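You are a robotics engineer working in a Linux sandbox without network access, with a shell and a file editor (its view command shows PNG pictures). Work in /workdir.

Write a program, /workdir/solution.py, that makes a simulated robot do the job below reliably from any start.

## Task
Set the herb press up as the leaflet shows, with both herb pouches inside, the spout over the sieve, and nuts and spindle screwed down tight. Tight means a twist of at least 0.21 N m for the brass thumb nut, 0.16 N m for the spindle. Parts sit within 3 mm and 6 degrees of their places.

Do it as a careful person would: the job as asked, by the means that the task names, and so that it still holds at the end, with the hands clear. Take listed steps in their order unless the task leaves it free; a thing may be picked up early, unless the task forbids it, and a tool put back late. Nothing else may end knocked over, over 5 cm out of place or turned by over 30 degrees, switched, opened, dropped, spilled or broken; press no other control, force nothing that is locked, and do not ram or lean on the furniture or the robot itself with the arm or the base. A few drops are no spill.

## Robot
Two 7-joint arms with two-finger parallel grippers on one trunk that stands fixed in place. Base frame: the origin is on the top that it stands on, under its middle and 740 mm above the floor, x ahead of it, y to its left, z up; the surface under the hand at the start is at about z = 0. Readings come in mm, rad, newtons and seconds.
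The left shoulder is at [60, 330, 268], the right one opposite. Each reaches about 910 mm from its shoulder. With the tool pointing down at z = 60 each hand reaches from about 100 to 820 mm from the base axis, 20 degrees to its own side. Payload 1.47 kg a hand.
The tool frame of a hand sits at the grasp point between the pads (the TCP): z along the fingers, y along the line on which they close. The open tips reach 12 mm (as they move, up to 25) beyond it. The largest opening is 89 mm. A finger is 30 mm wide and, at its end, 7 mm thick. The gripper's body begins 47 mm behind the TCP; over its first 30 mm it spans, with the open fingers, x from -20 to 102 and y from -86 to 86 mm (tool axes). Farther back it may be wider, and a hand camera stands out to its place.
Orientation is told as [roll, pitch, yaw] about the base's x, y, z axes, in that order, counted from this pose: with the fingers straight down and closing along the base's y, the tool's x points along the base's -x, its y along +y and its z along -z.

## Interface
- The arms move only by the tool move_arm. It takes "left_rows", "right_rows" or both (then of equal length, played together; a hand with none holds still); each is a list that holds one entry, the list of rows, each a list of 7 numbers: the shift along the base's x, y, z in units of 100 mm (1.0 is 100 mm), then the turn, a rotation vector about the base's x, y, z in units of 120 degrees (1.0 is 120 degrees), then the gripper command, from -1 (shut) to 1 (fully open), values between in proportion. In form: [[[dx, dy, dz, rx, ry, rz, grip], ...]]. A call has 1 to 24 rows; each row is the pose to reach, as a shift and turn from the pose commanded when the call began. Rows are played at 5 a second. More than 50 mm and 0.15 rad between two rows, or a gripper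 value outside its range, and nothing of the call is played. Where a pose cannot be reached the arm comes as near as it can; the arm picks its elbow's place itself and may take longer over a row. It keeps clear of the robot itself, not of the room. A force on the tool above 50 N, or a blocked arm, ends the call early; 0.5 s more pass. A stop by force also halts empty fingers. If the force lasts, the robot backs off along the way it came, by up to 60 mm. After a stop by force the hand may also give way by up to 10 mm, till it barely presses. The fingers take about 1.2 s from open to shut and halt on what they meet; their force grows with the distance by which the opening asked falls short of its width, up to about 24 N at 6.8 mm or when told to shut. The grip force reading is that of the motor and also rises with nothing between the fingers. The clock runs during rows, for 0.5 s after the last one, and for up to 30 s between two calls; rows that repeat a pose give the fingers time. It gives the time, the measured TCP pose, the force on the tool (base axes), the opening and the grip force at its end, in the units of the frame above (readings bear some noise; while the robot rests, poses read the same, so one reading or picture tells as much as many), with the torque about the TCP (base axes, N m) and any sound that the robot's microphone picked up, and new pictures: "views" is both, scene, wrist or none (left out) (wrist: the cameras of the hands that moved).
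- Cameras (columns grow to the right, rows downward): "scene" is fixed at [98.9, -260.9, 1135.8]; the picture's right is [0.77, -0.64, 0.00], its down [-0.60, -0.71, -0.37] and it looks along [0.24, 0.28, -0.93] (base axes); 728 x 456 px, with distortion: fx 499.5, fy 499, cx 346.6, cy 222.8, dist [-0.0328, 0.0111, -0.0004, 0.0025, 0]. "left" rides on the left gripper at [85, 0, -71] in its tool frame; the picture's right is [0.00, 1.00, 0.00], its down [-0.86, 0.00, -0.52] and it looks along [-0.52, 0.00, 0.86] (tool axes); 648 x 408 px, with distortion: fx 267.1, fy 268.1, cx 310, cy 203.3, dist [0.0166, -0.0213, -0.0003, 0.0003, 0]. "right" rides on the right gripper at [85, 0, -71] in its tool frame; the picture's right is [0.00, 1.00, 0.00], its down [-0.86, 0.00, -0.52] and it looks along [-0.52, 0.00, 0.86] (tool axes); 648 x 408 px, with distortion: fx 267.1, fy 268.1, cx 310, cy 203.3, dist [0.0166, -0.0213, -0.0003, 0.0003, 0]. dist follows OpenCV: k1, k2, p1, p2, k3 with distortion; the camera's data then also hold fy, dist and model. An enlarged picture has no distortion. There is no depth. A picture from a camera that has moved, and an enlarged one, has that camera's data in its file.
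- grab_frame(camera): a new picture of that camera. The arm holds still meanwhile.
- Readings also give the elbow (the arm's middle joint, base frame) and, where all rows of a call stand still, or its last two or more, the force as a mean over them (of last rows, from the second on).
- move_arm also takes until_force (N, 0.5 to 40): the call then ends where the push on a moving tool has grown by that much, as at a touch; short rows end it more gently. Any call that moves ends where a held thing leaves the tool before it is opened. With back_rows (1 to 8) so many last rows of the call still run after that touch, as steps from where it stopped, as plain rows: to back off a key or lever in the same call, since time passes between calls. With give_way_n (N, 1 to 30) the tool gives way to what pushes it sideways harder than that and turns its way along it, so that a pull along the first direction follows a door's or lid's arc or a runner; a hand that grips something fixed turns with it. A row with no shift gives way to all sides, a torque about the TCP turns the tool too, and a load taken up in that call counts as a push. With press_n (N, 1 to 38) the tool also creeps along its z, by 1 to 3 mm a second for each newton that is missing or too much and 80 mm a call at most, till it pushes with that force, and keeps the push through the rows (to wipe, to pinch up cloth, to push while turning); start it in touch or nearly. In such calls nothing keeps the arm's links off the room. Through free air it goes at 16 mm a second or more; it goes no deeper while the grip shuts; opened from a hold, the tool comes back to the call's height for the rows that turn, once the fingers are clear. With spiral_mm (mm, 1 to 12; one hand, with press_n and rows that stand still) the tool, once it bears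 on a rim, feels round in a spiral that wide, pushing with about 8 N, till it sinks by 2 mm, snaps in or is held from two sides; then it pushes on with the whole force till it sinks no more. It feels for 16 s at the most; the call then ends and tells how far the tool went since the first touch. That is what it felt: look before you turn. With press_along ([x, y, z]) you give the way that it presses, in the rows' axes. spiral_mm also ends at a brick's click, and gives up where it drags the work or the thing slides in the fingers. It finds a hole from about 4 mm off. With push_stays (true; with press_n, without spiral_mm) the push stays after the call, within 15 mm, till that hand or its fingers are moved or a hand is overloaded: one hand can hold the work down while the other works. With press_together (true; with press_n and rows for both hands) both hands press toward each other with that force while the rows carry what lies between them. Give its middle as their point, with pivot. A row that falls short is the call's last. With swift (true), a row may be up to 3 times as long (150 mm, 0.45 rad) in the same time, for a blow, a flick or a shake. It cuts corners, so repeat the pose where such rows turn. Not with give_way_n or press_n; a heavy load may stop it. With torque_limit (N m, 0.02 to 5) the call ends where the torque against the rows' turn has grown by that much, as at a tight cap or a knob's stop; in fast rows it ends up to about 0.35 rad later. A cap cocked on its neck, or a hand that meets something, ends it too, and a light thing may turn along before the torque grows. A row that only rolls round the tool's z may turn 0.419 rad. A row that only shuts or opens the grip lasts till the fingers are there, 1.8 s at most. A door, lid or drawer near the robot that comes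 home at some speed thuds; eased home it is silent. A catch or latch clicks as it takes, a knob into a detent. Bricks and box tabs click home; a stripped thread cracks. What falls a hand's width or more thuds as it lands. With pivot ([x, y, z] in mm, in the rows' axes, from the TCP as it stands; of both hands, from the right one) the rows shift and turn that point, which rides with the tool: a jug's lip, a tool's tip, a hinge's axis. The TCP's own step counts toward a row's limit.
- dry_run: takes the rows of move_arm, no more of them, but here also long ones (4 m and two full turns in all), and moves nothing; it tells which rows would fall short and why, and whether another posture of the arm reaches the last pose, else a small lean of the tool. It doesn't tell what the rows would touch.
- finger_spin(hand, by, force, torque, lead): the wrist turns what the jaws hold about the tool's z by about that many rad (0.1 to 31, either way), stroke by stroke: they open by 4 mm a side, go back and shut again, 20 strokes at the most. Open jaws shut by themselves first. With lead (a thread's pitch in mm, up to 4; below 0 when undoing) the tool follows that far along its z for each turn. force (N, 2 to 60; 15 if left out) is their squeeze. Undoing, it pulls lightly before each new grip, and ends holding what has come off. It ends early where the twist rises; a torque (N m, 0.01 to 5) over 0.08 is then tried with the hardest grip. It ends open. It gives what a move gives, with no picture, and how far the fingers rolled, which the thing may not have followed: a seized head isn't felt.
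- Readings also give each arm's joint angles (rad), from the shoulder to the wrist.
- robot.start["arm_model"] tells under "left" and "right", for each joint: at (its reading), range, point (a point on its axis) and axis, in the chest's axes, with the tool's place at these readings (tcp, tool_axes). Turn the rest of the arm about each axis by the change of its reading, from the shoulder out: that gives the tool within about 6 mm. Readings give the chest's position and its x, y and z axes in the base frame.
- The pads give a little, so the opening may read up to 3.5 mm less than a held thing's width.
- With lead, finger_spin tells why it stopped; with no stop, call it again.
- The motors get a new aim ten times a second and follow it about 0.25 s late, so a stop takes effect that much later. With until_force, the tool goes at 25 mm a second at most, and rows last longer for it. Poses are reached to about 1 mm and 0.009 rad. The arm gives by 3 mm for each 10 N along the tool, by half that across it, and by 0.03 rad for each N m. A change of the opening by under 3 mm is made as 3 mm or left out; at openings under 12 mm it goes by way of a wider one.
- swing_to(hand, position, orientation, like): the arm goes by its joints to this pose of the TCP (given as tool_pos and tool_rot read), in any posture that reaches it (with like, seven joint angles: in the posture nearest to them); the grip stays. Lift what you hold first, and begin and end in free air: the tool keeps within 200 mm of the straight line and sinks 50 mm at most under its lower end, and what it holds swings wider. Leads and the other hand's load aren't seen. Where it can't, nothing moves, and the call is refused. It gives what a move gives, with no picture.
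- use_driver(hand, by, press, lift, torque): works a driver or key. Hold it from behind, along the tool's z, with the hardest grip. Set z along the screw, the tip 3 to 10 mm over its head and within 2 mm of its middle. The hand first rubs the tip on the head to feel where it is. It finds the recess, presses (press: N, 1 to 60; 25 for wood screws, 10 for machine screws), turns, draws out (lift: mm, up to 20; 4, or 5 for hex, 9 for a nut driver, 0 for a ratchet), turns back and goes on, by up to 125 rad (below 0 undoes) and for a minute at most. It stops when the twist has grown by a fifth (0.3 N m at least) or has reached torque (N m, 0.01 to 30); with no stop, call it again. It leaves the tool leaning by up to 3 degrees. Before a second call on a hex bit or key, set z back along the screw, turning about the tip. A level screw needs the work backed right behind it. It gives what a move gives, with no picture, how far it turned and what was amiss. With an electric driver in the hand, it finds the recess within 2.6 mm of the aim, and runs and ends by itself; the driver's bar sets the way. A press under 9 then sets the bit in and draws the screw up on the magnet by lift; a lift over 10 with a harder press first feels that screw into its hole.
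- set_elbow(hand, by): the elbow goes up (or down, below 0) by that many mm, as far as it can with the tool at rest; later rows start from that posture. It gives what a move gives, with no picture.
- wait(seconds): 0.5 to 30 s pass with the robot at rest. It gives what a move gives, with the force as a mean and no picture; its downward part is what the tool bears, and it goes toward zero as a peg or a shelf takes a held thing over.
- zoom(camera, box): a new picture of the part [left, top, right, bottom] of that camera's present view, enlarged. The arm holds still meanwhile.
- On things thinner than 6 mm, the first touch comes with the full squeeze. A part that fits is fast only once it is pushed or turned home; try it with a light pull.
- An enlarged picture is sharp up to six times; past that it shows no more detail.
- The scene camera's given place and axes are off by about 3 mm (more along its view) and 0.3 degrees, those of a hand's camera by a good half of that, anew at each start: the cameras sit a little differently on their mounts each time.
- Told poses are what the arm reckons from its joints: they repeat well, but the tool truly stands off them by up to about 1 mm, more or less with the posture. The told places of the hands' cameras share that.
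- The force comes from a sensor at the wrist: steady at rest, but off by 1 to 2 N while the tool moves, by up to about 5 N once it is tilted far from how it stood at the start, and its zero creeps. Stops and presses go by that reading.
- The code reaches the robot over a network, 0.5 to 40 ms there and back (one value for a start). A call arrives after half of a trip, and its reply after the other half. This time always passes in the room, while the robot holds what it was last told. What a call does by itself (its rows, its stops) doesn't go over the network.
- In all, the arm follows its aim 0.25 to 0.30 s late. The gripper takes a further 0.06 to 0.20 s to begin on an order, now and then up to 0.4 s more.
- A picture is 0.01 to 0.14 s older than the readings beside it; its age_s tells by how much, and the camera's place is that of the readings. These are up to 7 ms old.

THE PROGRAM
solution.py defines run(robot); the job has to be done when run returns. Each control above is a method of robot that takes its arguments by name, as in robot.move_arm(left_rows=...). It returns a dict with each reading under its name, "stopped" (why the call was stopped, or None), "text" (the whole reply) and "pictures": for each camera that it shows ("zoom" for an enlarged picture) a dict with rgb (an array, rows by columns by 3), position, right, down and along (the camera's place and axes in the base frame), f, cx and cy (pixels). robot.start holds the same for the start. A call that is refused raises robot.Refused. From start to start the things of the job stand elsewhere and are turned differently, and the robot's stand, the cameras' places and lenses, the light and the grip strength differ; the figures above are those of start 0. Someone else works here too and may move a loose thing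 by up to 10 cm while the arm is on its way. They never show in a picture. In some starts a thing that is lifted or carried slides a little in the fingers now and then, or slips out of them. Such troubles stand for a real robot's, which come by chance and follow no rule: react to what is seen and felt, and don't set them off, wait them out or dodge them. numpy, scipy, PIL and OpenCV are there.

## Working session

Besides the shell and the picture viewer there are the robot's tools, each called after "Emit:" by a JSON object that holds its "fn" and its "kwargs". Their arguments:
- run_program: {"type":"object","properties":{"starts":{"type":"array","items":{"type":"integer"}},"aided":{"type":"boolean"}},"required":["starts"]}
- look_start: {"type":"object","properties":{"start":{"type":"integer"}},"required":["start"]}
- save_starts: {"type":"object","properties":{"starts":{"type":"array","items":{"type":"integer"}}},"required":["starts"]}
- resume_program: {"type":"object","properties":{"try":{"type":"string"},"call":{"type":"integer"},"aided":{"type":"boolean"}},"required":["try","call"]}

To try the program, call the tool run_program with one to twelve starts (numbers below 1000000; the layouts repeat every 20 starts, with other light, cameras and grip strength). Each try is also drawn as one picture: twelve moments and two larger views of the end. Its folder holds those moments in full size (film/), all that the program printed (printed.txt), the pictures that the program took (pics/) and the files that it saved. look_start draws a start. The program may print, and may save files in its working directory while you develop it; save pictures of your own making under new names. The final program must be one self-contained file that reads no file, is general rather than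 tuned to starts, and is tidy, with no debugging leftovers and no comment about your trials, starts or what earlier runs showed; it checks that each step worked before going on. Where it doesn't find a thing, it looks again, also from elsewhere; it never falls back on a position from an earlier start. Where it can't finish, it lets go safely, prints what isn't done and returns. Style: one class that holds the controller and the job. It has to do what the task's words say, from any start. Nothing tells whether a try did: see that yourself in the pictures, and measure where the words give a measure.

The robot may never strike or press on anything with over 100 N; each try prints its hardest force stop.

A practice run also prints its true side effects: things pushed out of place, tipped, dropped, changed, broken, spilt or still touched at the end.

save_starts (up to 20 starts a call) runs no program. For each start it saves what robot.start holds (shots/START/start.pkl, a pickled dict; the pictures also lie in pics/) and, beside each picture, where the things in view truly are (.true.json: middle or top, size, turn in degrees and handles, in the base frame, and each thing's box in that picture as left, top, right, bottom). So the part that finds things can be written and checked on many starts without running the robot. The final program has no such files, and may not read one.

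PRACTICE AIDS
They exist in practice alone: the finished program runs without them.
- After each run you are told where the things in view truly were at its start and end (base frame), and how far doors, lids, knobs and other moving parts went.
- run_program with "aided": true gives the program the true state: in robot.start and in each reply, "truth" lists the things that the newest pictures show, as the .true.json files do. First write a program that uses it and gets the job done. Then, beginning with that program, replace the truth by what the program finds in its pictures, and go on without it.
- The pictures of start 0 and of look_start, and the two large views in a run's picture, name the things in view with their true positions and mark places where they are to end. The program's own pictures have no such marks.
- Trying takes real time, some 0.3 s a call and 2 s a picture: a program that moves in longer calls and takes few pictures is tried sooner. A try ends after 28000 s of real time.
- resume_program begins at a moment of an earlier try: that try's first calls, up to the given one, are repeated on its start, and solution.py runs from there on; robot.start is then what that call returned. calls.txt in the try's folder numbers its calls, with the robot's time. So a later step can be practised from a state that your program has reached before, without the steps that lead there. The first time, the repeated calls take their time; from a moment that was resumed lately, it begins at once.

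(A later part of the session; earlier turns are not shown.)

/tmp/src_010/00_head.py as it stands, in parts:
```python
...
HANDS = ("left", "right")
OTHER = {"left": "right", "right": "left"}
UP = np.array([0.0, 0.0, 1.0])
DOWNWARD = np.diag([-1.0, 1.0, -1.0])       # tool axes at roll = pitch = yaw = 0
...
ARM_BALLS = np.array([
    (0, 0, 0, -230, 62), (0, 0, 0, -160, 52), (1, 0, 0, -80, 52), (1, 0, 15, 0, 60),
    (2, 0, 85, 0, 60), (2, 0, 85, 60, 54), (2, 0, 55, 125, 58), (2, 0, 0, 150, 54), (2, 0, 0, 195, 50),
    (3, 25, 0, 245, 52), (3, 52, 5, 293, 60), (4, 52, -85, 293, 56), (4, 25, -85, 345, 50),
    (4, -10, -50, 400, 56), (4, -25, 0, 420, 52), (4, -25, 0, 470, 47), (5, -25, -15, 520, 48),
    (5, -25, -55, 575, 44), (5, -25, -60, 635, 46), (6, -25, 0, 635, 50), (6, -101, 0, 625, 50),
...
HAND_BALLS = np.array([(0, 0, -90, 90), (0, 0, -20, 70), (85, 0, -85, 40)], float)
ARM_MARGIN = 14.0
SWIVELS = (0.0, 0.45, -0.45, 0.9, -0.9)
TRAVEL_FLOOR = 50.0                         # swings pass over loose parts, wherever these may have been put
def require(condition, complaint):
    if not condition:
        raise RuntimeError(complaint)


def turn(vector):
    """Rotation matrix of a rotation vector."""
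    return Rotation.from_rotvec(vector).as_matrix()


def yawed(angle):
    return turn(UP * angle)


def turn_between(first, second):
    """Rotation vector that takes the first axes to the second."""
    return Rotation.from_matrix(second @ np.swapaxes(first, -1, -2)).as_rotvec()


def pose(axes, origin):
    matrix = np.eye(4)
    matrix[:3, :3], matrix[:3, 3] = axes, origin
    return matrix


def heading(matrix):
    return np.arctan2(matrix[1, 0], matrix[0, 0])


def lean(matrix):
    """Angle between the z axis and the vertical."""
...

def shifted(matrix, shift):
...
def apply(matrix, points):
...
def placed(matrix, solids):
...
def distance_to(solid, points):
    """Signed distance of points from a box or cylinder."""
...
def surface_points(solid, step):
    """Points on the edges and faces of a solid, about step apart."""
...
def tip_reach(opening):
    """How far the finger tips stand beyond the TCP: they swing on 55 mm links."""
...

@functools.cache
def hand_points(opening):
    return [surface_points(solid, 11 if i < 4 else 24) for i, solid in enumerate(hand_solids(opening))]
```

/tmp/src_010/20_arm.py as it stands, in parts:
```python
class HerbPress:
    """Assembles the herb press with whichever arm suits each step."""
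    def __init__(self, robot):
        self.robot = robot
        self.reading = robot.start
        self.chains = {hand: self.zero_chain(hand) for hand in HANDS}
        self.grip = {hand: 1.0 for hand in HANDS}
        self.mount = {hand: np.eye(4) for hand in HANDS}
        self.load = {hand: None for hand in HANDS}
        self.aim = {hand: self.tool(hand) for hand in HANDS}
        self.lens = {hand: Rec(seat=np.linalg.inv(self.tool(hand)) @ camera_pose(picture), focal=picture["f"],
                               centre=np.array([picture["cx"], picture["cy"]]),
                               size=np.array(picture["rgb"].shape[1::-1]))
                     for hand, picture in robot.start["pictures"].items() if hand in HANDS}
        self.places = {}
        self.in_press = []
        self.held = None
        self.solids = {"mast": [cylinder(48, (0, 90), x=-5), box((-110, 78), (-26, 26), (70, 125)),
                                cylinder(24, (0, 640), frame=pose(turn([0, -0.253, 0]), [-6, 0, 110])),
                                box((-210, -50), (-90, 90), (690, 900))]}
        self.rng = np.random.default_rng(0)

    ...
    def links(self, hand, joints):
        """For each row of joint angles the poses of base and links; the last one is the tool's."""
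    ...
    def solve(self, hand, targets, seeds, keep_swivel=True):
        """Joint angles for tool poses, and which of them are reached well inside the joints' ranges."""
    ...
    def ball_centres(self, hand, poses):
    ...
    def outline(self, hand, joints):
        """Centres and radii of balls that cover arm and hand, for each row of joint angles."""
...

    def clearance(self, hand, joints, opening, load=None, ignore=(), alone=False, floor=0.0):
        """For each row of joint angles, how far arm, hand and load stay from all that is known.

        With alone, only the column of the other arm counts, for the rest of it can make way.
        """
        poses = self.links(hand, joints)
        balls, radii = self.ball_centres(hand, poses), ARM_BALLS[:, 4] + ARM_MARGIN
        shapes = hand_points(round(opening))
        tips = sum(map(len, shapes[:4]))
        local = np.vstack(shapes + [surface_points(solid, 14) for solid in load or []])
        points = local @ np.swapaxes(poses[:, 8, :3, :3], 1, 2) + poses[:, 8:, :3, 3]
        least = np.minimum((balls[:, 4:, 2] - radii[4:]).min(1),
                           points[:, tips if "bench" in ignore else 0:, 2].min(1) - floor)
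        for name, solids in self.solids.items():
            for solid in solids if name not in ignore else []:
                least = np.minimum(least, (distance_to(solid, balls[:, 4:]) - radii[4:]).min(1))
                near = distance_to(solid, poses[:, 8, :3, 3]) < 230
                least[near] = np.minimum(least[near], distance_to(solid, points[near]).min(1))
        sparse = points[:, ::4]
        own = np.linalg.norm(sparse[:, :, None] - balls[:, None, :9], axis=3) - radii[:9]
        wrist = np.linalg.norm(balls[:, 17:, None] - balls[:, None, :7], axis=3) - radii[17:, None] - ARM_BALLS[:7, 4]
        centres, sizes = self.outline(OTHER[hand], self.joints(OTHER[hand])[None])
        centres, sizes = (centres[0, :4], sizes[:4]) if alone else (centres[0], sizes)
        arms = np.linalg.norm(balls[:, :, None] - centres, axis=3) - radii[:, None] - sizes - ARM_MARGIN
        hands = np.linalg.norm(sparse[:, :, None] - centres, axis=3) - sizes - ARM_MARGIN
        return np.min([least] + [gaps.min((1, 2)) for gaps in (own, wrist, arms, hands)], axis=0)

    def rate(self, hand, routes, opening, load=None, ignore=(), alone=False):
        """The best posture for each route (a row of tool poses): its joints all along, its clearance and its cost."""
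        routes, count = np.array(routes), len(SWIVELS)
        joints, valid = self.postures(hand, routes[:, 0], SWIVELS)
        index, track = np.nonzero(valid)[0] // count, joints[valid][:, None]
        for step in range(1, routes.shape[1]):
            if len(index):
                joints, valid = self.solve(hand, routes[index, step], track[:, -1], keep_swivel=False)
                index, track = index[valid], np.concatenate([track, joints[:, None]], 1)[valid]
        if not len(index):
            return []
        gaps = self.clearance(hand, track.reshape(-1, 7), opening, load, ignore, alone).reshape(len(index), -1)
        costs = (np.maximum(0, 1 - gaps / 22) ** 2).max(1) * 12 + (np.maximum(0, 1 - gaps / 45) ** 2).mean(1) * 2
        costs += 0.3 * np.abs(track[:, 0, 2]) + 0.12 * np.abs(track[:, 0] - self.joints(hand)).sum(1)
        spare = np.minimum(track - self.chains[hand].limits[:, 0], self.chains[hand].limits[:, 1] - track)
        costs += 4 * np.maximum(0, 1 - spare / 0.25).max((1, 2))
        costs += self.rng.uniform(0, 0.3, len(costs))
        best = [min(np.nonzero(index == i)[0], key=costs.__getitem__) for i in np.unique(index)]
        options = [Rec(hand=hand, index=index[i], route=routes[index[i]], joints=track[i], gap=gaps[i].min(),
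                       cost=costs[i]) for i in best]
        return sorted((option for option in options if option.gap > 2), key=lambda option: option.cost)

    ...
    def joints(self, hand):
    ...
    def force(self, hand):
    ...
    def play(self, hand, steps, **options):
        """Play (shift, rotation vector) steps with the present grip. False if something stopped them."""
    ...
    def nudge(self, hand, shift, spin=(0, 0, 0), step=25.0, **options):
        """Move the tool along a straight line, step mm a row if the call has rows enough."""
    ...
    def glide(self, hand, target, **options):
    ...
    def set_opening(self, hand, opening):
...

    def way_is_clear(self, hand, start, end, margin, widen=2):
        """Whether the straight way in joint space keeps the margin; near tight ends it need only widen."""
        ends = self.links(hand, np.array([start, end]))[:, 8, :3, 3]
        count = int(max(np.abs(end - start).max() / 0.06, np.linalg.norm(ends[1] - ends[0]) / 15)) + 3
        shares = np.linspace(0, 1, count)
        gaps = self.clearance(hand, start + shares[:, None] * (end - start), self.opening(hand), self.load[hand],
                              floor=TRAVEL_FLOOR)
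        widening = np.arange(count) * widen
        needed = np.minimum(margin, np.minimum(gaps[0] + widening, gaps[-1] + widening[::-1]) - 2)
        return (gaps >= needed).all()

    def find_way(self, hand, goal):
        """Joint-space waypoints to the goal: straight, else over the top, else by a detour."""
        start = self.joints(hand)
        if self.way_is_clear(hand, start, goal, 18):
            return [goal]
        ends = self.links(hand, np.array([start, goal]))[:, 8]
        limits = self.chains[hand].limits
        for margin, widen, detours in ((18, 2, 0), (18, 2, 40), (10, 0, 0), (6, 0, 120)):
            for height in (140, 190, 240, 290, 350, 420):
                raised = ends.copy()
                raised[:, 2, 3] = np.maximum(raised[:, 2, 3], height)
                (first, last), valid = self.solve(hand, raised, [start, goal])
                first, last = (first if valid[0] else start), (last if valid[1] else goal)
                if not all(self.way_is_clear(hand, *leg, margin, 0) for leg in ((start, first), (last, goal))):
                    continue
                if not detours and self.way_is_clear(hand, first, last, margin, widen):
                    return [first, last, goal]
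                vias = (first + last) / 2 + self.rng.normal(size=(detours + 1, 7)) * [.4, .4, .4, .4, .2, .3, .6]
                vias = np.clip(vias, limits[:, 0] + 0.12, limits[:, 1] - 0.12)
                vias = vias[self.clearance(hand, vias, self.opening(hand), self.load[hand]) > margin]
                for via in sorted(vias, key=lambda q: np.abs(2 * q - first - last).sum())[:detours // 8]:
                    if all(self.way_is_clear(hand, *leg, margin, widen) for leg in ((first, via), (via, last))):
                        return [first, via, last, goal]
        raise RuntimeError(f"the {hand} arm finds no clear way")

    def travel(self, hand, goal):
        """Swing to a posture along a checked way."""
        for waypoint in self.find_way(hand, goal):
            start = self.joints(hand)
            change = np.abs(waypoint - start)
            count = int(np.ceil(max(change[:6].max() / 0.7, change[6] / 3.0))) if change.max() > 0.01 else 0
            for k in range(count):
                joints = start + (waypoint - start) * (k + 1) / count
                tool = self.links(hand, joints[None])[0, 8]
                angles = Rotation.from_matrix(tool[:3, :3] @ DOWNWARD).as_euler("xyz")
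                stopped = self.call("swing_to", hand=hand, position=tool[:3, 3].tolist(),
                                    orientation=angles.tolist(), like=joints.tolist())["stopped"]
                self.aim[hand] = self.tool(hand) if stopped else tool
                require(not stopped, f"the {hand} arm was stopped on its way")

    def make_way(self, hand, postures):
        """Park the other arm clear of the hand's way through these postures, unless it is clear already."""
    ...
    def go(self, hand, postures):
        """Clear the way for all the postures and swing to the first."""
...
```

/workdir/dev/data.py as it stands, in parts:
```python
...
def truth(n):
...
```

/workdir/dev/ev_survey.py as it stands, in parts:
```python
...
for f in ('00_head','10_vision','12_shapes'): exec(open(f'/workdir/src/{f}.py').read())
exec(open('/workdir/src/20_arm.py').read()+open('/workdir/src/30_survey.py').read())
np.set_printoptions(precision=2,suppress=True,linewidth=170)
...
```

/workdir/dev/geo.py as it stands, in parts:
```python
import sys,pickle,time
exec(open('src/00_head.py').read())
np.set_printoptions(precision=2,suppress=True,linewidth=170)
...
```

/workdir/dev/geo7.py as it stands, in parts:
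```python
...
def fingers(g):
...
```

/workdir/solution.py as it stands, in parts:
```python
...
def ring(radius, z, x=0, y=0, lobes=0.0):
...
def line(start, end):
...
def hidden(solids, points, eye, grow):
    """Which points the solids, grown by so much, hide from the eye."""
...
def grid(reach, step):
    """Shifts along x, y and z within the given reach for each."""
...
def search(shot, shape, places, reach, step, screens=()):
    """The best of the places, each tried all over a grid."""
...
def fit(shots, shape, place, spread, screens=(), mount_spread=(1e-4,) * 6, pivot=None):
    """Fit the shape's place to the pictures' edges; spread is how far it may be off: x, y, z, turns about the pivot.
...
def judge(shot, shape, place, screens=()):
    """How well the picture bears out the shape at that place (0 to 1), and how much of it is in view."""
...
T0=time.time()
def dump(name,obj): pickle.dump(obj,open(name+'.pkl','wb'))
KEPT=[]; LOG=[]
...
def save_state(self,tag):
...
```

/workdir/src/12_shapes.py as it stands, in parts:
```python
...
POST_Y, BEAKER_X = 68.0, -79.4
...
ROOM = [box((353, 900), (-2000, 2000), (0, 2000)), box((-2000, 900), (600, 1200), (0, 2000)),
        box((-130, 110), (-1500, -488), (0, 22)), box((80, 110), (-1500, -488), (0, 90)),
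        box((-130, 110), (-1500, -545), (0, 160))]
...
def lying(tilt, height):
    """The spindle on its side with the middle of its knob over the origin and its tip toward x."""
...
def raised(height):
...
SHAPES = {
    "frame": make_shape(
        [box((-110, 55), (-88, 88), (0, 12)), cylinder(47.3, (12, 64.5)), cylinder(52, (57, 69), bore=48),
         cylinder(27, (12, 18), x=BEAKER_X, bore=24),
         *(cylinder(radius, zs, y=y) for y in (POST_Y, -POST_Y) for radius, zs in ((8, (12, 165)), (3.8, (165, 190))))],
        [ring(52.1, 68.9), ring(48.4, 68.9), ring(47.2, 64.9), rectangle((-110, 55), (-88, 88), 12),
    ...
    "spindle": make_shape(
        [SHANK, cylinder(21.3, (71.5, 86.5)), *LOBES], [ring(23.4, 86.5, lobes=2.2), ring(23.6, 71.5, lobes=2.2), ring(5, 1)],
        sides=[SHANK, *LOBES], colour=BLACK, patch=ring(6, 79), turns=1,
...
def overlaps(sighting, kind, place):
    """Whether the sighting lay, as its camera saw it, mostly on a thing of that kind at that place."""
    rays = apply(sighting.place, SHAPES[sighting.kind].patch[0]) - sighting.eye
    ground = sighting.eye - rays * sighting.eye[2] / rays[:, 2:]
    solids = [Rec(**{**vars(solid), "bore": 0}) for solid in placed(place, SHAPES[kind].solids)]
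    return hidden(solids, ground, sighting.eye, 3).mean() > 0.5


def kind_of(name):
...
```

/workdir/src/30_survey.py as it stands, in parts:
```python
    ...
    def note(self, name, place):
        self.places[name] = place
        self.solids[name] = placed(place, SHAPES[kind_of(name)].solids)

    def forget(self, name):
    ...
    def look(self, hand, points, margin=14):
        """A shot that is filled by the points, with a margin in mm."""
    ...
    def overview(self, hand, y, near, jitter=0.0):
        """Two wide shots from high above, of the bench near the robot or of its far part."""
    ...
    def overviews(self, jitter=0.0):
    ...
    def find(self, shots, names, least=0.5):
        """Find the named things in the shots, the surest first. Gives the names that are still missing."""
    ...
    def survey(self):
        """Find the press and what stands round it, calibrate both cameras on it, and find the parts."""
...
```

View /workdir/dev/a.png

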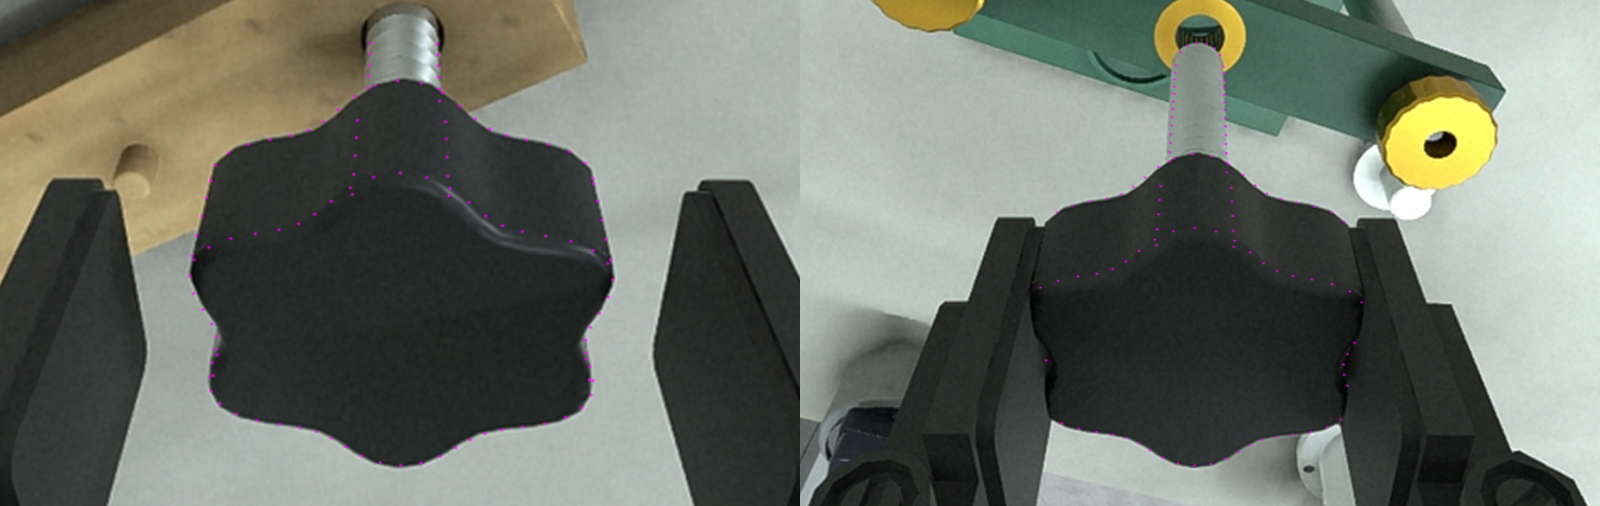

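```bash
cd /workdir && python - <<'EOF'
def sub(path, old, new, count=1):
    s=open(path).read(); assert old in s, (path, old); open(path,'w').write(s.replace(old,new,count))
sub('src/12_shapes.py','[ring(23.4, 86.5, lobes=2.2), ring(23.6, 71.5, lobes=2.2), ring(5, 1)]','[ring(23.4, 86.5, lobes=2.2), ring(23.6, 71.2, lobes=2.2)] + 2 * [ring(5.3, 1)]')
P='src/20_arm.py'
s=open(P).read()
a=s.index('    def clearance('); b=s.index('    def rate(')
s=s[:a]+'''    def cloud(self, tools, opening, load):
        """Points all over hand and load for each tool pose; those of the finger ends come first."""
        local = np.vstack(hand_points(round(opening)) + [surface_points(solid, 14) for solid in load or []])
        return local @ np.swapaxes(tools[:, :3, :3], 1, 2) + tools[:, None, :3, 3]

    def clearance(self, hand, joints, opening, load=None, ignore=(), alone=False):
        """For each row of joint angles, how far arm, hand and load stay from all that is known.

        With alone, only the other arm's column and shoulder count, for the rest of it can make way.
        """
        poses = self.links(hand, joints)
        balls, radii = self.ball_centres(hand, poses), ARM_BALLS[:, 4] + ARM_MARGIN
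        points = self.cloud(poses[:, 8], opening, load)
        first = sum(map(len, hand_points(round(opening))[:4])) if "bench" in ignore else 0
        least = np.minimum((balls[:, 4:, 2] - radii[4:]).min(1), points[:, first:, 2].min(1))
        for name, solids in self.solids.items():
            for solid in solids if name not in ignore else []:
                least = np.minimum(least, (distance_to(solid, balls[:, 4:]) - radii[4:]).min(1))
                near = distance_to(solid, poses[:, 8, :3, 3]) < 230
                least[near] = np.minimum(least[near], distance_to(solid, points[near]).min(1))
        sparse = points[:, ::4]
        own = np.linalg.norm(sparse[:, :, None] - balls[:, None, :9], axis=3) - radii[:9]
        wrist = np.linalg.norm(balls[:, 17:, None] - balls[:, None, :7], axis=3) - radii[17:, None] - ARM_BALLS[:7, 4]
        if alone:
            centres, sizes = self.chains[OTHER[hand]].points[0] + PARKED_BALLS[:, :3], PARKED_BALLS[:, 3]
        else:
            (centres,), sizes = self.outline(OTHER[hand], self.joints(OTHER[hand])[None])
        arms = np.linalg.norm(balls[:, :, None] - centres, axis=3) - radii[:, None] - sizes - ARM_MARGIN
        hands = np.linalg.norm(sparse[:, :, None] - centres, axis=3) - sizes - ARM_MARGIN
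        return np.min([least] + [gaps.min((1, 2)) for gaps in (own, wrist, arms, hands)], axis=0)

'''+s[b:]
a=s.index('    def way_is_clear('); b=s.index('    def travel(')
s=s[:a]+'''    def find_way(self, hand, goal):
        """Joint-space waypoints to the goal: straight, else over the top, else by a detour."""
        start, opening, load = self.joints(hand), self.opening(hand), self.load[hand]

        def measure(joints):
            """Clearance, height of the lowest point over the travel floor, and where the hand is, seen from above."""
            lowest = self.cloud(self.links(hand, joints)[:, 8], opening, load)[..., 2].min(1)
            return (self.clearance(hand, joints, opening, load), lowest - TRAVEL_FLOOR,
                    self.outline(hand, joints)[0][:, -len(HAND_BALLS):, :2])

        def clear(margin, *stops):
            """Whether the way keeps the margin. Near tight ends it need only widen as the hand moves aside."""
            for first, last in zip(stops, stops[1:]):
                gaps, heights, spots = measure(np.linspace(first, last, int(np.abs(last - first).max() / 0.035) + 2))
                aside = np.linalg.norm(spots[:, None] - end_spots, axis=3).max(2)
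                needed = np.maximum(end_gaps + 0.15 * aside, np.minimum(end_gaps + aside, 5)).min(1) - 2
                if (gaps < np.minimum(needed, margin)).any() or \\
                        (heights < np.minimum((end_heights + aside).min(1) - 2, 18)).any():
                    return False
            return True

        end_gaps, end_heights, end_spots = measure(np.array([start, goal]))
        require(end_gaps[1] > 0, f"the {hand} arm has no room where it is to go")
        if clear(18, start, goal):
            return [goal]
        ends, limits = self.links(hand, np.array([start, goal]))[:, 8], self.chains[hand].limits
        for margin, detours in ((18, 0), (18, 40), (10, 0), (6, 120)):
            for height in (140, 190, 240, 290, 350, 420):
                lifted = ends.copy()
                lifted[:, 2, 3] = np.maximum(lifted[:, 2, 3], height)
                (first, last), valid = self.solve(hand, lifted, [start, goal])
                first, last = (first if valid[0] else start), (last if valid[1] else goal)
                if not (clear(margin, start, first) and clear(margin, last, goal)):
                    continue
                if not detours and clear(margin, first, last):
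                    return [first, last, goal]
                vias = (first + last) / 2 + self.rng.normal(size=(detours + 1, 7)) * [.4, .4, .4, .4, .2, .3, .6]
                vias = np.clip(vias, limits[:, 0] + 0.12, limits[:, 1] - 0.12)
                vias = vias[self.clearance(hand, vias, opening, load) > margin]
                for via in sorted(vias, key=lambda q: np.abs(2 * q - first - last).sum())[:detours // 8]:
                    if clear(margin, first, via, last):
                        return [first, via, last, goal]
        raise RuntimeError(f"the {hand} arm finds no clear way")

'''+s[b:]
s=s.replace('''        self.places = {}
        self.in_press = []
''','''        self.places = {}
        self.last_seen = {}
        self.in_press = []
''')
open(P,'w').write(s)
sub('src/00_head.py','ARM_MARGIN = 14.0','''PARKED_BALLS = np.array([(0, 0, -230, 62), (0, 0, -160, 52), (0, 0, -80, 52), (0, 0, 0, 135), (0, 0, 110, 125)], float)
ARM_MARGIN = 14.0''')
sub('src/00_head.py','\n\n\n\n@functools','\n\n\n@functools')
P='src/30_survey.py'
sub(P,'''        self.places[name] = place
''','''        self.places[name], self.last_seen[name] = place, apply(place, SHAPES[kind_of(name)].middle)
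''')
P='src/12_shapes.py'
sub(P,'''    """Whether the sighting lay, as its camera saw it, mostly on a thing of that kind at that place."""''','''    """Whether the sighting lay inside a thing of that kind at that place, or mostly on it as its camera saw it."""''')
sub(P,'''    return hidden(solids, ground, sighting.eye, 3).mean() > 0.5''','''    middle = apply(sighting.place, SHAPES[sighting.kind].middle) * [1, 1, 0] + (place[2, 3] + 3) * UP
    return hidden(solids, ground, sighting.eye, 3).mean() > 0.5 or min(distance_to(s, middle) for s in solids) < 5''')
EOF
cat > src/14_steps.py <<'EOF'


def at(x, y, z, yaw=0.0):
    return pose(yawed(yaw), (x, y, z))


def twists(count):
    return [at(0, 0, 0, 2 * np.pi * k / count) for k in range(count)]


# How parts are held: the width between the fingers, how far over the part's foot their tips stay, by how much
# they open to let go, and in how many ways round its axis the part is the same to them.
HOLDS = {kind: Rec(width=width, tip=tip, release=release, twists=twists(count))
         for kind, (width, tip, release, count) in {
             "beaker": (44, 17, 11, 18), "sieve": (46.8, 10.5, 11, 18), "pan": (5, 10, 11, 1),
             "disc": (49, 4, 4.5, 18), "sleeve": (58, 38, 11, 18), "pouch": (46.2, 9, 11, 18),
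             "plunger": (22, 19, 11, 18), "crossbar": (28, 2.5, 11, 2), "nut": (29.4, 4.5, 11, 18),
             "spindle": (46, 71, 14, 6)}.items()}


def upright_grasps(kind, tilts=(0.0,)):
    """Grasps on a part that stands upright, with the tool leaning by the tilts about the closing line."""
    hold, grasps = HOLDS[kind], []
    if kind == "pan":
        spots = [at(0, 0, 0, a) @ at(0, side, 0) for a in np.arange(0, 6.2, np.pi / 8) for side in (44, -44)]
        spots = [spot for spot in spots if spot[0, 3] < 30]
    else:
        spots = [at(0, 0, 0, np.pi / 2 if kind == "crossbar" else 0)]
    for spot, tilt in itertools.product(spots, tilts):
        corner = 0 if kind == "pan" else np.clip(45 * tilt, -9, 9)     # leaning fingers grip near their lower corner
        edge = pose(turn([0, tilt, 0]), (hold.tip + (15 - abs(corner)) * abs(np.sin(tilt))) * UP)
        tool = spot @ edge @ pose(DOWNWARD, (-corner, 0, tip_reach(hold.width)))
        grasps.append(Rec(tool=tool, width=hold.width, cost=6 * abs(tilt)))
    return grasps


def side_grasps(place, tilts, on_knob=True):
    """Grasps on the lying spindle's knob or shank, with the fingers pointing by the tilts toward its tip."""
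    along, width, depth = (79, 50, 10) if on_knob else (49, 11, 8)
    toward = yawed(np.arctan2(*-place[1::-1, 2]))
    return [Rec(tool=np.linalg.inv(place) @ pose(toward @ turn([0, -tilt, 0]) @ yawed(side) @ DOWNWARD,
                                                 apply(place, along * UP)) @ raised(depth - tip_reach(width)),
                width=width, cost=1.0 * rank) for rank, tilt in enumerate(tilts) for side in (0, np.pi)]


def make_step(seat, mouth, slack, support, ways=18, drop=0.0, aside=0.0, base="frame", thread=None):
    """Where a part goes, from the base, in so many ways round its axis.

    Its foot meets the support at the height of the mouth. It is let go drop over its seat, or up to slack higher.
    While its seat is sighted it waits aside by so much.
    """
    return Rec(seat=seat, seats=[seat @ twist for twist in twists(ways)], depth=mouth - seat[2, 3] - drop,
               slack=slack, support=support, drop=drop, aside=aside, base=base, thread=thread)


# A thread's pitch, the twist to tighten it with, and by how much the part may then stand off its seat.
NUT_THREAD = Rec(pitch=1.25, torque=0.30, leeway=2.0)
SPINDLE_THREAD = Rec(pitch=4.0, torque=0.26, leeway=16.0)

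HOVER = 24.0
STEPS = {
    "beaker": make_step(at(BEAKER_X, 0, 14.5), 18, 1.8, "frame"),
    "sieve": make_step(at(BEAKER_X, 0, 41), 50.5, 3, "beaker"),
    "pan": make_step(at(0, 0, 65.8, np.pi), 69, 1.8, "frame", ways=1),
    "disc": make_step(at(0, 0, 68.8), 75.5, 1.8, "pan", drop=3),
    "sleeve": make_step(at(0, 0, 68.8), 78, 2.5, "disc"),
    "pouch 1": make_step(at(0, 0, 77.8), 130.8, 2, "sleeve", drop=46.5),
    "pouch 2": make_step(at(0, 0, 97.8), 130.8, 2, "sleeve", drop=26.5),
    "plunger": make_step(at(0, 0, 117.8), 130.8, 5, "sleeve"),
    "crossbar": make_step(at(0, 0, 165), 190, 2.5, "frame", ways=2, aside=45),
    "nut 1": make_step(at(0, -POST_Y, 181), 190, 3, "frame", drop=7, thread=NUT_THREAD),
    "nut 2": make_step(at(0, POST_Y, 181), 190, 3, "frame", drop=7, thread=NUT_THREAD),
    "spindle": make_step(at(0, 0, 150), 181, 5, "crossbar", drop=27, thread=SPINDLE_THREAD),
}
INTO_HOLE = make_step(at(0, 0, 4), 30, 8, "block", base="block")


EOF
cat > src/40_sight.py <<'EOF'

    # ------------------------------------------------------------------ close looks

    def sight(self, shot, name, guesses, reach, spread, screens, pivot=None):
        """The place of a thing that the shot shows near one of the guesses, and how well it shows there."""
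        shape = SHAPES[kind_of(name)]
        place = search(shot, shape, guesses, (reach, reach, 0), reach / 7, screens)
        spread = (*spread[:5], spread[5] if shape.turns else 1e-4)
        place = fit([shot], shape, place, spread, screens, pivot=pivot)
        self.keep("sight", shot, [(name, place)])
        return place, judge(shot, shape, place, screens)[0]

    def sight_base(self, shot, base, screens):
        """Where the shot shows the frame or the block. What is in the press is noted as moving with the frame."""
        known = self.places[base]
        seen, score = self.sight(shot, base, [known], 3.5 if base == "frame" else 7, (1.5, 1.5, 0.7, 0.002, 0.002, 0.01),
                                 screens + self.screens(base))
        self.trace("  ", base, seen[:3, 3] - known[:3, 3], round(score, 2))
        if score < 0.5:
            return known
        moved = at(*seen[:2, 3], 0, heading(seen)) @ np.linalg.inv(known)
        for name in [base] + (self.in_press if base == "frame" else []):
            self.note(name, moved @ self.places[name])
        return seen

    def sight_part(self, shot, name):
        """Where the shot shows a loose part that was known before, or None."""
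        known, screens = self.places[name], self.screens(name)
        if name != "spindle":
            tilt = 0.05 if lean(known) > 0.03 else 0.003
            place, score = self.sight(shot, name, [known], 8.4, (3, 3, 1, tilt, tilt, 0.06), screens)
        elif lean(known) < 0.3:
            hole = apply(self.sight_base(shot, "block", []), 17 * UP)
            guesses = [at(*hole[:2], 4, heading(known) + a) for a in np.arange(-0.5, 0.55, 0.1)]
            place = search(shot, SHAPES[name], guesses, (8, 8, 0), 1, screens)
            slant = turn(np.cross(UP, place[:3, 3] - hole) / 66)
            guess = pose(slant, hole - slant @ hole) @ at(*hole[:2], 4, heading(place))
            place, score = self.sight(shot, name, [guess], 0.7, (0.4, 0.4, 0.7, 0.05, 0.05, 0.1), screens, hole)
        else:
            knob = at(*apply(known, 79 * UP))
            guesses = [knob @ at(0, 0, 0, yaw) @ np.linalg.inv(knob) @ known @ at(0, 0, 0, roll)
                       for yaw in np.arange(-0.12, 0.13, 0.04) for roll in (0, -0.26, 0.26, 0.52)]
            place, score = self.sight(shot, name, guesses, 7, (3, 3, 1.5, 0.1, 0.1, 0.1), screens)
        self.trace("   seen", place[:3, 3], place[:3, 3] - known[:3, 3], round(lean(place), 3), round(score, 2))
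        return place if score > 0.5 else None

    def sight_load(self, shot):
        """Where the shot shows the held part: as it was gripped, unless it has slid or swung in the fingers."""
        held, spread = self.held, (1.5, 1.5, 1.2, 0.03, 0.03, 0.03)
        rolls = np.arange(-0.5, 0.55, 0.1) if held.name == "spindle" else [0]
        place, score = self.sight(shot, held.name, [shot.tool @ held.place @ at(0, 0, 0, a) for a in rolls], 2.1, spread, [])
        pads = shot.tool @ raised(12)
        slid = [shifted(pads @ pose(turn([0, swing, 0]), (0, 0, 0)) @ np.linalg.inv(pads) @ place, -sunk * UP)
                for swing in np.arange(-0.3, 0.31, 0.05) for sunk in range(-3, 13, 3)]
        other, other_score = self.sight(shot, held.name, slid, 8.4, spread, [])
        if other_score > score + 0.04:
            place, score = other, other_score
        change = np.linalg.inv(shot.tool) @ place
        self.trace("   load", change[:3, 3] - held.place[:3, 3], turn_between(held.place[:3, :3], change[:3, :3]) * 57.3, round(score, 2), round(other_score, 2))
        require(score > 0.42, "it does not show in the fingers")
        held.place = change
        self.load[held.hand] = placed(change, SHAPES[kind_of(held.name)].solids)
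        return place

    def sight_seated(self, hand, name, heights):
        """Look at a part in the press. Gives how it stands off its seat, or None if it does not show."""
        step, shape = STEPS[name], SHAPES[kind_of(name)]
        place = self.places["frame"] @ step.seat
        self.note(name, place)
        shot = self.look(hand, np.vstack([apply(shifted(place, z * UP), shape.bounds) for z in heights]
                                         + [apply(self.places["frame"], ring(50, 65)[0])]), 8)
        seat = self.sight_base(shot, "frame", []) @ step.seat
        rolls = np.arange(0, 1, 0.13) if name == "spindle" else [0]
        seen, score = self.sight(shot, name, [seat @ at(0, 0, z, a) for z in heights for a in rolls], 2.8,
                                 (1.5, 1.5, 2, 0.02, 0.02, 0.05), self.screens(name))
        off = np.linalg.inv(seat) @ seen
        self.trace("   seated", name, off[:3, 3], turn_between(np.eye(3), off[:3, :3]) * 57.3, round(score, 2))
        self.note(name, self.places["frame"] @ step.seat @ off)
        return off if score > 0.42 else None

    def hover(self, spot, heights):
        """Bring whichever hand suits over a spot. Gives that hand."""
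        routes = [[pose(yawed(a) @ turn([0, tilt, 0]) @ DOWNWARD, (*spot[:2], z))]
                  for a in np.arange(0, 6.2, 0.5) for z in heights for tilt in (0, 0.3)]
        options = [option for hand in HANDS for option in self.rate(hand, routes, self.opening(hand), alone=True)[:1]]
        require(options, "no arm reaches over it")
        option = min(options, key=lambda option: option.cost)
        self.go(option.hand, option.joints)
        return option.hand

    def look_for(self, name):
        """Find a part again: from over the spot where it was, else all over the bench."""
        if name in self.last_seen:
            spot = self.last_seen.pop(name) * [1, 1, 0]
            if not self.find([self.look(self.hover(spot, (240, 290)), spot[None], 140)], [name], 0.62):
                return
        loose = [other for other in STEPS if other not in self.in_press]
        for jitter in (20, 90):
            if name not in self.find(self.overviews(jitter), loose):
                return
        raise RuntimeError("it was not found")
EOF
rm src/40_job.py
cat > src/50_job.py <<'EOF'

    # ------------------------------------------------------------------ planning

    def options(self, hand, routes, points, opening, ignore):
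        """The hand's options for routes at whose start its camera should see the points."""
        options = self.rate(hand, routes, opening, ignore=ignore, alone=True)
        screens = [solid for solid in self.screens(*ignore) if distance_to(solid, points[0]) < 110]
        for option in options:
            option.cost += 8 * hidden(screens, points, apply(option.route[0], self.lens[hand].seat[:3, 3]), 0).mean()
        return options

    def ways_to_take(self, hand, name, grasps, spare):
        """The hand's options for gripping a part, with the fingers opened so much wider than it."""
        place, shape = self.places[name], SHAPES[kind_of(name)]
        ways = list(itertools.product(grasps, HOLDS[kind_of(name)].twists if lean(place) < 0.5 else [np.eye(4)]))
        heights = apply(place, shape.bounds)[:, 2]
        rise = max(80 - heights.min(), heights.max() + 55 - (place @ grasps[0].tool)[2, 3])
        routes = [[shifted(place @ twist @ grasp.tool, share * rise * UP) for share in (1, 0.5, 0)] for grasp, twist in ways]
        below = self.in_press if heights.min() > 10 else []
        options = self.options(hand, routes, apply(place, shape.patch[0, ::3]), grasps[0].width + spare,
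                               (name, "bench", "block", *below) if heights.min() > 2 else (name, "bench"))
        for option in options:
            (option.grasp, option.twist), option.rise, option.spare = ways[option.index], rise, spare
        return options

    def ways_to_put(self, hand, name, grasps, step):
        """The hand's options for bringing a part that it holds by one of the grasps to one of the step's seats."""
        base, ways = self.places.get(step.base, np.eye(4)), list(itertools.product(grasps, step.seats))
        wait = (step.drop + step.depth + HOVER) * UP
        routes = [[shifted(base @ seat @ grasp.tool, lift) for lift in (wait + [step.aside, 0, 0], wait, step.drop * UP)]
                  for grasp, seat in ways]
        mouth = apply(base @ step.seat, ring(20, step.drop + step.depth + 1)[0, ::4])
        options = self.options(hand, routes, mouth, grasps[0].width + 10, (name, "bench", *self.in_press))
        for option in options:
            (option.grasp, option.seat), option.step = ways[option.index], step
            option.cost += 3 * abs(option.joints[0, 6] + 2.5) if step.thread else 0     # a wrist wound back
        return options

    def plans(self, name, grasps, step, spare=16):
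        """Pairs of a way to take the part and a way to put it down, the best first."""
        pairs = []
        for hand in HANDS:
            takes = self.ways_to_take(hand, name, grasps, spare)
            puts = self.ways_to_put(hand, name, grasps, step) if takes else []
            pairs += [(take, put) for take in takes for put in puts if take.grasp is put.grasp]
        return sorted(pairs, key=lambda pair: pair[0].cost + pair[1].cost + pair[0].grasp.cost
                      + 0.1 * np.abs(pair[0].joints[0] - pair[1].joints[0]).sum())

    def plans_ahead(self, name):
        """Plans that bring a part to its seat, or the lying spindle into the block's hole."""
        place = self.places[name]
        if name == "spindle" and lean(place) > 0.3:
            return self.plans(name, side_grasps(place, (0.8, 0.6, 1.0, 0.4)), INTO_HOLE, 18)
        return self.plans(name, upright_grasps(kind_of(name)), STEPS[name])

    def free_step(self, name):
        """A step whose seats are free spots of the bench, before or beside the press."""
        shape, frame, screens = SHAPES[kind_of(name)], self.places["frame"][:3, 3], self.screens(name)
        spots, seats = grid((140, 300, 0), 20) + [370, frame[1] / 2, 0], []
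        room = np.min([distance_to(solid, spots + 15 * UP) for solid in screens], axis=0)
        worth = np.minimum(room, 110) - 0.12 * np.linalg.norm(spots - frame, axis=1) + self.rng.uniform(0, 10, len(spots))
        for _ in range(4):
            spot = spots[worth.argmax()]
            worth[np.linalg.norm(spots - spot, axis=1) < 90] = -np.inf
            seats += [at(*spot) @ twist @ shape.rests[0] for twist in twists(8)]
        step = make_step(seats[0], seats[0][2, 3] + 55, 6, None, base=None)
        step.seats = [seat for seat in seats
                      if min(distance_to(solid, apply(seat, shape.bounds)).min() for solid in screens) > 18]
        return step

    def plan_relocation(self, name):
        """A plan that moves a part to a spot from where it can be brought ahead."""
        place, step = self.places[name], self.free_step(name)
        if name == "spindle":
            families = [side_grasps(place, (0, 0.3, -0.3, 0.6, -0.6)), side_grasps(place, (0, -0.3, -0.6), False)]
        else:
            families = [upright_grasps(kind_of(name), (0, 0.15, -0.15, 0.3, -0.3, 0.5, -0.5))]
        for spare, grasps in itertools.product((16, 8), families):
            plans = self.plans(name, grasps, step, spare)
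            for _ in range(8):
                if plans:
                    self.note(name, plans[0][1].seat)
                    useful = any(min(take.gap, 3 * put.gap) > 12 for take, put in self.plans_ahead(name))
                    self.note(name, place)
                    if useful:
                        return plans[0]
                    plans = [plan for plan in plans if plan[1].seat is not plans[0][1].seat]
        return None

    # ------------------------------------------------------------------ taking and placing

    def resight(self, name, way):
        """Check that the part is still where it was. Gives the tool's pose for gripping it."""
        place = self.sight_part(self.look(way.hand, apply(self.places[name], SHAPES[kind_of(name)].bounds), 20), name)
        if place is None:
            self.forget(name)
            raise RuntimeError("it is no longer where it was")
        self.note(name, place)
        return place @ way.twist @ way.grasp.tool

    def take(self, name, way):
        """From over a part: look at it from close by, grip it and lift it."""
        hand, width = way.hand, way.grasp.width
        self.set_opening(hand, width + way.spare)
        grip = self.resight(name, way)
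        self.glide(hand, shifted(grip, way.rise * UP))
        require(self.glide(hand, grip, until_force=5), "the fingers met something on the way down")
        closer = self.resight(name, way)
        if np.linalg.norm(closer[:3, 3] - grip[:3, 3]) > 1.5:
            require(self.glide(hand, closer, until_force=4), "the fingers met something beside it")
        self.set_opening(hand, width - 4 if kind_of(name) == "pouch" else 0)
        self.trace("   grip", self.opening(hand), self.reading[hand + "_finger_force"], self.force(hand), self.tool(hand)[:3, 3] - grip[:3, 3])
        place = np.linalg.inv(self.tool(hand)) @ self.places[name] @ way.twist
        place[1, 3] = np.linalg.inv(way.grasp.tool)[1, 3]
        self.forget(name)
        self.held = Rec(name=name, hand=hand, width=width, place=place)
        self.load[hand] = placed(place, SHAPES[kind_of(name)].solids)
        require(self.holding(), "the fingers did not close on it")
        require(self.nudge(hand, way.rise * UP) and self.holding(), "it slipped while it was lifted")
        self.trace("   lifted", self.opening(hand), self.reading[hand + "_finger_force"], self.force(hand))

    def holding(self):
        """Whether the fingers stand as they do on the part that they took."""
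        held = self.held
        under, over = (7, 4) if held.name == "spindle" else (3.5, 3)
        return -under < self.opening(held.hand) - held.width < over

    def line_up(self, way):
        """Sight the held part and its seat together. Gives the tool's pose for where the part is let go."""
        hand, step, shape = way.hand, way.step, SHAPES[kind_of(self.held.name)]
        base = self.places.get(step.base, np.eye(4))
        shot = self.look(hand, np.vstack([apply(self.tool(hand) @ self.held.place, shape.bounds),
                                          apply(base @ way.seat, ring(45, step.drop + step.depth)[0])]), 8)
        place = self.sight_load(shot)
        screens = placed(place, shape.solids)
        if step.base:
            base = self.sight_base(shot, step.base, screens)
        target = shifted(self.places.get(step.base, base) @ way.seat, (step.drop + base[2, 3]) * UP)
        if step.support in self.in_press:
            guess = shifted(self.places[step.support], base[2, 3] * UP)
            support, score = self.sight(shot, step.support, [guess], 2.8, (1.5, 1.5, 0.3, 0.004, 0.004, 0.02),
                                        screens + self.screens(step.support))
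            self.trace("  ", step.support, (np.linalg.inv(base) @ support)[:3, 3], round(score, 2))
            require(score > 0.4, f"the {step.support} does not show where it belongs")
            target[:2, 3] = support[:2, 3]
        if len(step.seats) > 2:
            target[:3, :3] = turn(np.cross(place[:3, 2], target[:3, 2])) @ place[:3, :3]
        return target @ np.linalg.inv(self.held.place)

    def lower(self, way, feel):
        """Bring the held part down, with a search by feel if asked for. True if it got into its seat."""
        hand, step = way.hand, way.step
        goal = self.line_up(way)
        self.glide(hand, shifted(goal, (step.depth + HOVER) * UP))
        beyond = 0 if step.drop and not step.thread else 3
        if self.glide(hand, shifted(goal, (step.depth + 4) * UP), until_force=4):
            self.glide(hand, shifted(goal, -beyond * UP), step=1.2, until_force=3)
        self.trace("   down", self.tool(hand)[:3, 3] - goal[:3, 3], self.force(hand), self.opening(hand))
        require(self.holding(), "it slipped over its seat")
        if feel and self.tool(hand)[2, 3] > goal[2, 3] + step.slack:
            self.play(hand, 2 * [((0, 0, 0), (0, 0, 0))], press_n=5, spiral_mm=3, press_along=[0, 0, -1])
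            self.trace("   spiral", self.tool(hand)[:3, 3] - goal[:3, 3])
        return self.tool(hand)[2, 3] < goal[2, 3] + step.slack

    def start_thread(self, hand):
        """Press the held part on its thread and turn it as far as the wrist goes. True if it then withstands a pull."""
        room = self.chains[hand].limits[6, 1] - 0.3 - self.joints(hand)[6]
        for _ in range(2):
            pivot = (self.tool(hand) @ self.held.place - self.tool(hand))[:3, 3]
            self.nudge(hand, (0, 0, 0), -room / 2 * UP, press_n=4, press_along=[0, 0, -1], pivot=pivot.tolist(),
                       torque_limit=0.15)
            self.trace("   turned", (self.tool(hand) @ self.held.place)[:3, 3], self.joints(hand)[6], self.force(hand), self.reading[hand + "_moment"])
        caught = not self.nudge(hand, 5 * UP, step=1, until_force=3)
        self.trace("   pulled", caught, (self.tool(hand) @ self.held.place)[:3, 3], self.force(hand))
        return caught

    def let_go(self, rise):
        hand = self.held.hand
        self.set_opening(hand, self.opening(hand) + HOLDS[kind_of(self.held.name)].release)
        self.held = self.load[hand] = None
        self.nudge(hand, rise * UP)
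        self.trace("   let go", self.opening(hand), self.force(hand))

    def put(self, way):
        """Carry the held part to its seat, set it in and draw the hand back."""
        hand, name, step = way.hand, self.held.name, way.step
        for attempt in range(3):
            self.travel(hand, way.joints[0])
            require(self.holding(), "it slipped on the way")
            if self.lower(way, feel=attempt > 0) and (not step.thread or self.start_thread(hand)):
                place = self.tool(hand) @ self.held.place
                self.let_go(min(step.depth, 15) + 45)
                return self.note(name, place if step.thread else shifted(place, -step.drop * UP))
            self.nudge(hand, (way.route[0] - self.tool(hand))[2, 3] * UP, until_force=8)
        raise RuntimeError("it does not go into its seat")

    def recover(self):
        """After a trouble: put down what is still held, and raise the hands."""
        if self.held:
            hand, name = self.held.hand, self.held.name
            self.call("wait", seconds=1.0)
            self.last_seen[name] = self.tool(hand)[:3, 3]
            if not self.holding():
                self.let_go(0)
        for hand in HANDS:
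            if self.tool(hand)[2, 3] < 110:
                self.nudge(hand, (110 - self.tool(hand)[2, 3]) * UP, until_force=8)
        if self.held:
            hand, name = self.held.hand, self.held.name
            grasp = Rec(tool=np.linalg.inv(self.held.place), width=self.held.width)
            upright = name == "spindle" and abs(grasp.tool[2, 2]) > 0.9
            ways = self.ways_to_put(hand, name, [grasp], INTO_HOLE if upright else self.free_step(name))
            require(ways, "there is no spot to put it down")
            way = min(ways, key=lambda way: way.cost)
            self.make_way(hand, way.joints)
            self.put(way)

    # ------------------------------------------------------------------ the job

    def check_seated(self, hand, name):
        """Make sure that a part sits in its seat; if it sits askew there, it stays noted where it is."""
        step = STEPS[name]
        heights = np.arange(0, step.drop + 4, 1.5) if step.thread else (0,)
        for attempt in range(3):
            if attempt:
                seat = (self.places["frame"] @ step.seat)[:3, 3]
                hand = self.hover(seat, (max(seat[2] + 150, 240),))
            off = self.sight_seated(hand, name, heights)
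            if off is not None:
                sunk = step.thread or abs(off[2, 3]) < 3
                if sunk and np.hypot(*off[:2, 3]) < 2.8 and lean(off) < 0.07 and (name != "pan" or abs(heading(off)) < 0.07):
                    return
        if off is None:
            self.forget(name)
        raise RuntimeError("it does not sit right")

    def install(self, name):
        """Put a part in its place, by way of the block's hole or a better spot if need be."""
        self.recover()
        for _ in range(4):
            if name not in self.places:
                self.look_for(name)
            plans = self.plans_ahead(name)
            plan = plans[0] if plans and plans[0][0].gap > 8 else self.plan_relocation(name) or next(iter(plans), None)
            require(plan, "no arm can take it")
            take, put = plan
            self.trace("take", name, take.hand, round(take.gap), round(put.gap), put.step.base, take.joints[0], put.joints[0])
            self.go(take.hand, np.vstack([take.joints, put.joints]))
            self.take(name, take)
            self.put(put)
            if put.step is STEPS[name]:
                self.check_seated(put.hand, name)
                return self.in_press.append(name)
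        raise RuntimeError("no arm can bring it to its seat")

    def tighten(self, name):
        """Screw a part whose thread has caught down tight."""
        step, hold, thread = STEPS[name], HOLDS[kind_of(name)], STEPS[name].thread
        grasp = upright_grasps(kind_of(name))[0].tool
        routes = [[shifted(self.places[name] @ twist @ grasp, lift * UP) for lift in (50, 0)] for twist in hold.twists]
        ways = [way for hand in HANDS for way in self.rate(hand, routes, hold.width + 14, ignore=self.in_press, alone=True)]
        require(ways, "no arm reaches it")
        way = min(ways, key=lambda way: way.cost)
        hand, rolled = way.hand, np.tile(way.joints[0], (5, 1))
        rolled[1:, 6] = (-3, -1, 1, 3)
        self.go(hand, rolled)
        self.set_opening(hand, hold.width + 14)
        height = self.places[name][2, 3] - step.seat[2, 3]
        require(self.sight_seated(hand, name, np.arange(-thread.leeway, height + 3, 1.5)) is not None, "it does not show")
        place = self.places[name]
        grips = [at(*place[:3, 3], heading(place)) @ twist @ grasp for twist in hold.twists]
        grip = min(grips, key=lambda grip: np.linalg.norm(turn_between(self.tool(hand)[:3, :3], grip[:3, :3])))
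        self.glide(hand, shifted(grip, 25 * UP))
        require(self.glide(hand, grip, until_force=5), "the fingers met something on the way down")
        for _ in range(4):
            stopped = self.call("finger_spin", hand=hand, by=25, force=20, torque=thread.torque, lead=thread.pitch)["stopped"]
            self.trace("   spun", self.tool(hand)[:3, 3], self.reading[hand + "_tool_rot"], self.opening(hand), self.reading["text"].split("\n")[-3:])
            if stopped:
                break
        self.aim[hand] = self.tool(hand)
        self.probe(hand, name)
        self.set_opening(hand, hold.width + 14)
        self.nudge(hand, 50 * UP)
        off = self.sight_seated(hand, name, np.arange(-thread.leeway, height + 3, 1.5))
        require(stopped and "twist" in stopped, "it did not come tight")
        require(off is not None and off[2, 3] < thread.leeway, "it binds before it is down")

    def persist(self, action, subject, tries=3):
        """Do something, and do it again while it goes wrong."""
        for left in reversed(range(tries)):
            try:
                return action(subject)
            except RuntimeError as trouble:
                print(f"{subject}: {trouble}")
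                self.trace("ERROR", subject, trouble)
                if not left:
                    raise

    def withdraw(self):
        """Bring both hands well clear of the press."""
        for hand in HANDS:
            if np.linalg.norm((self.tool(hand) - self.places["frame"])[:2, 3]) < 200:
                self.overview(hand, self.places["frame"][1, 3] + (300 if hand == "left" else -240), near=True)

    def run(self):
        undone = list(STEPS)
        try:
            self.survey()
            for name, step in STEPS.items():
                self.trace("STEP", name)
                self.persist(self.install, name, tries=6)
                if step.thread:
                    self.persist(self.tighten, name)
                undone.remove(name)
        except RuntimeError as trouble:
            print(f"Not done: {', '.join(undone)} ({trouble})")
        try:
            self.recover()
        except RuntimeError as trouble:
            print(f"A part could not be put down: {trouble}")
        if "frame" in self.places:
            self.withdraw()
        if not undone:
            print("The herb press is set up and screwed down tight.")


def run(robot):
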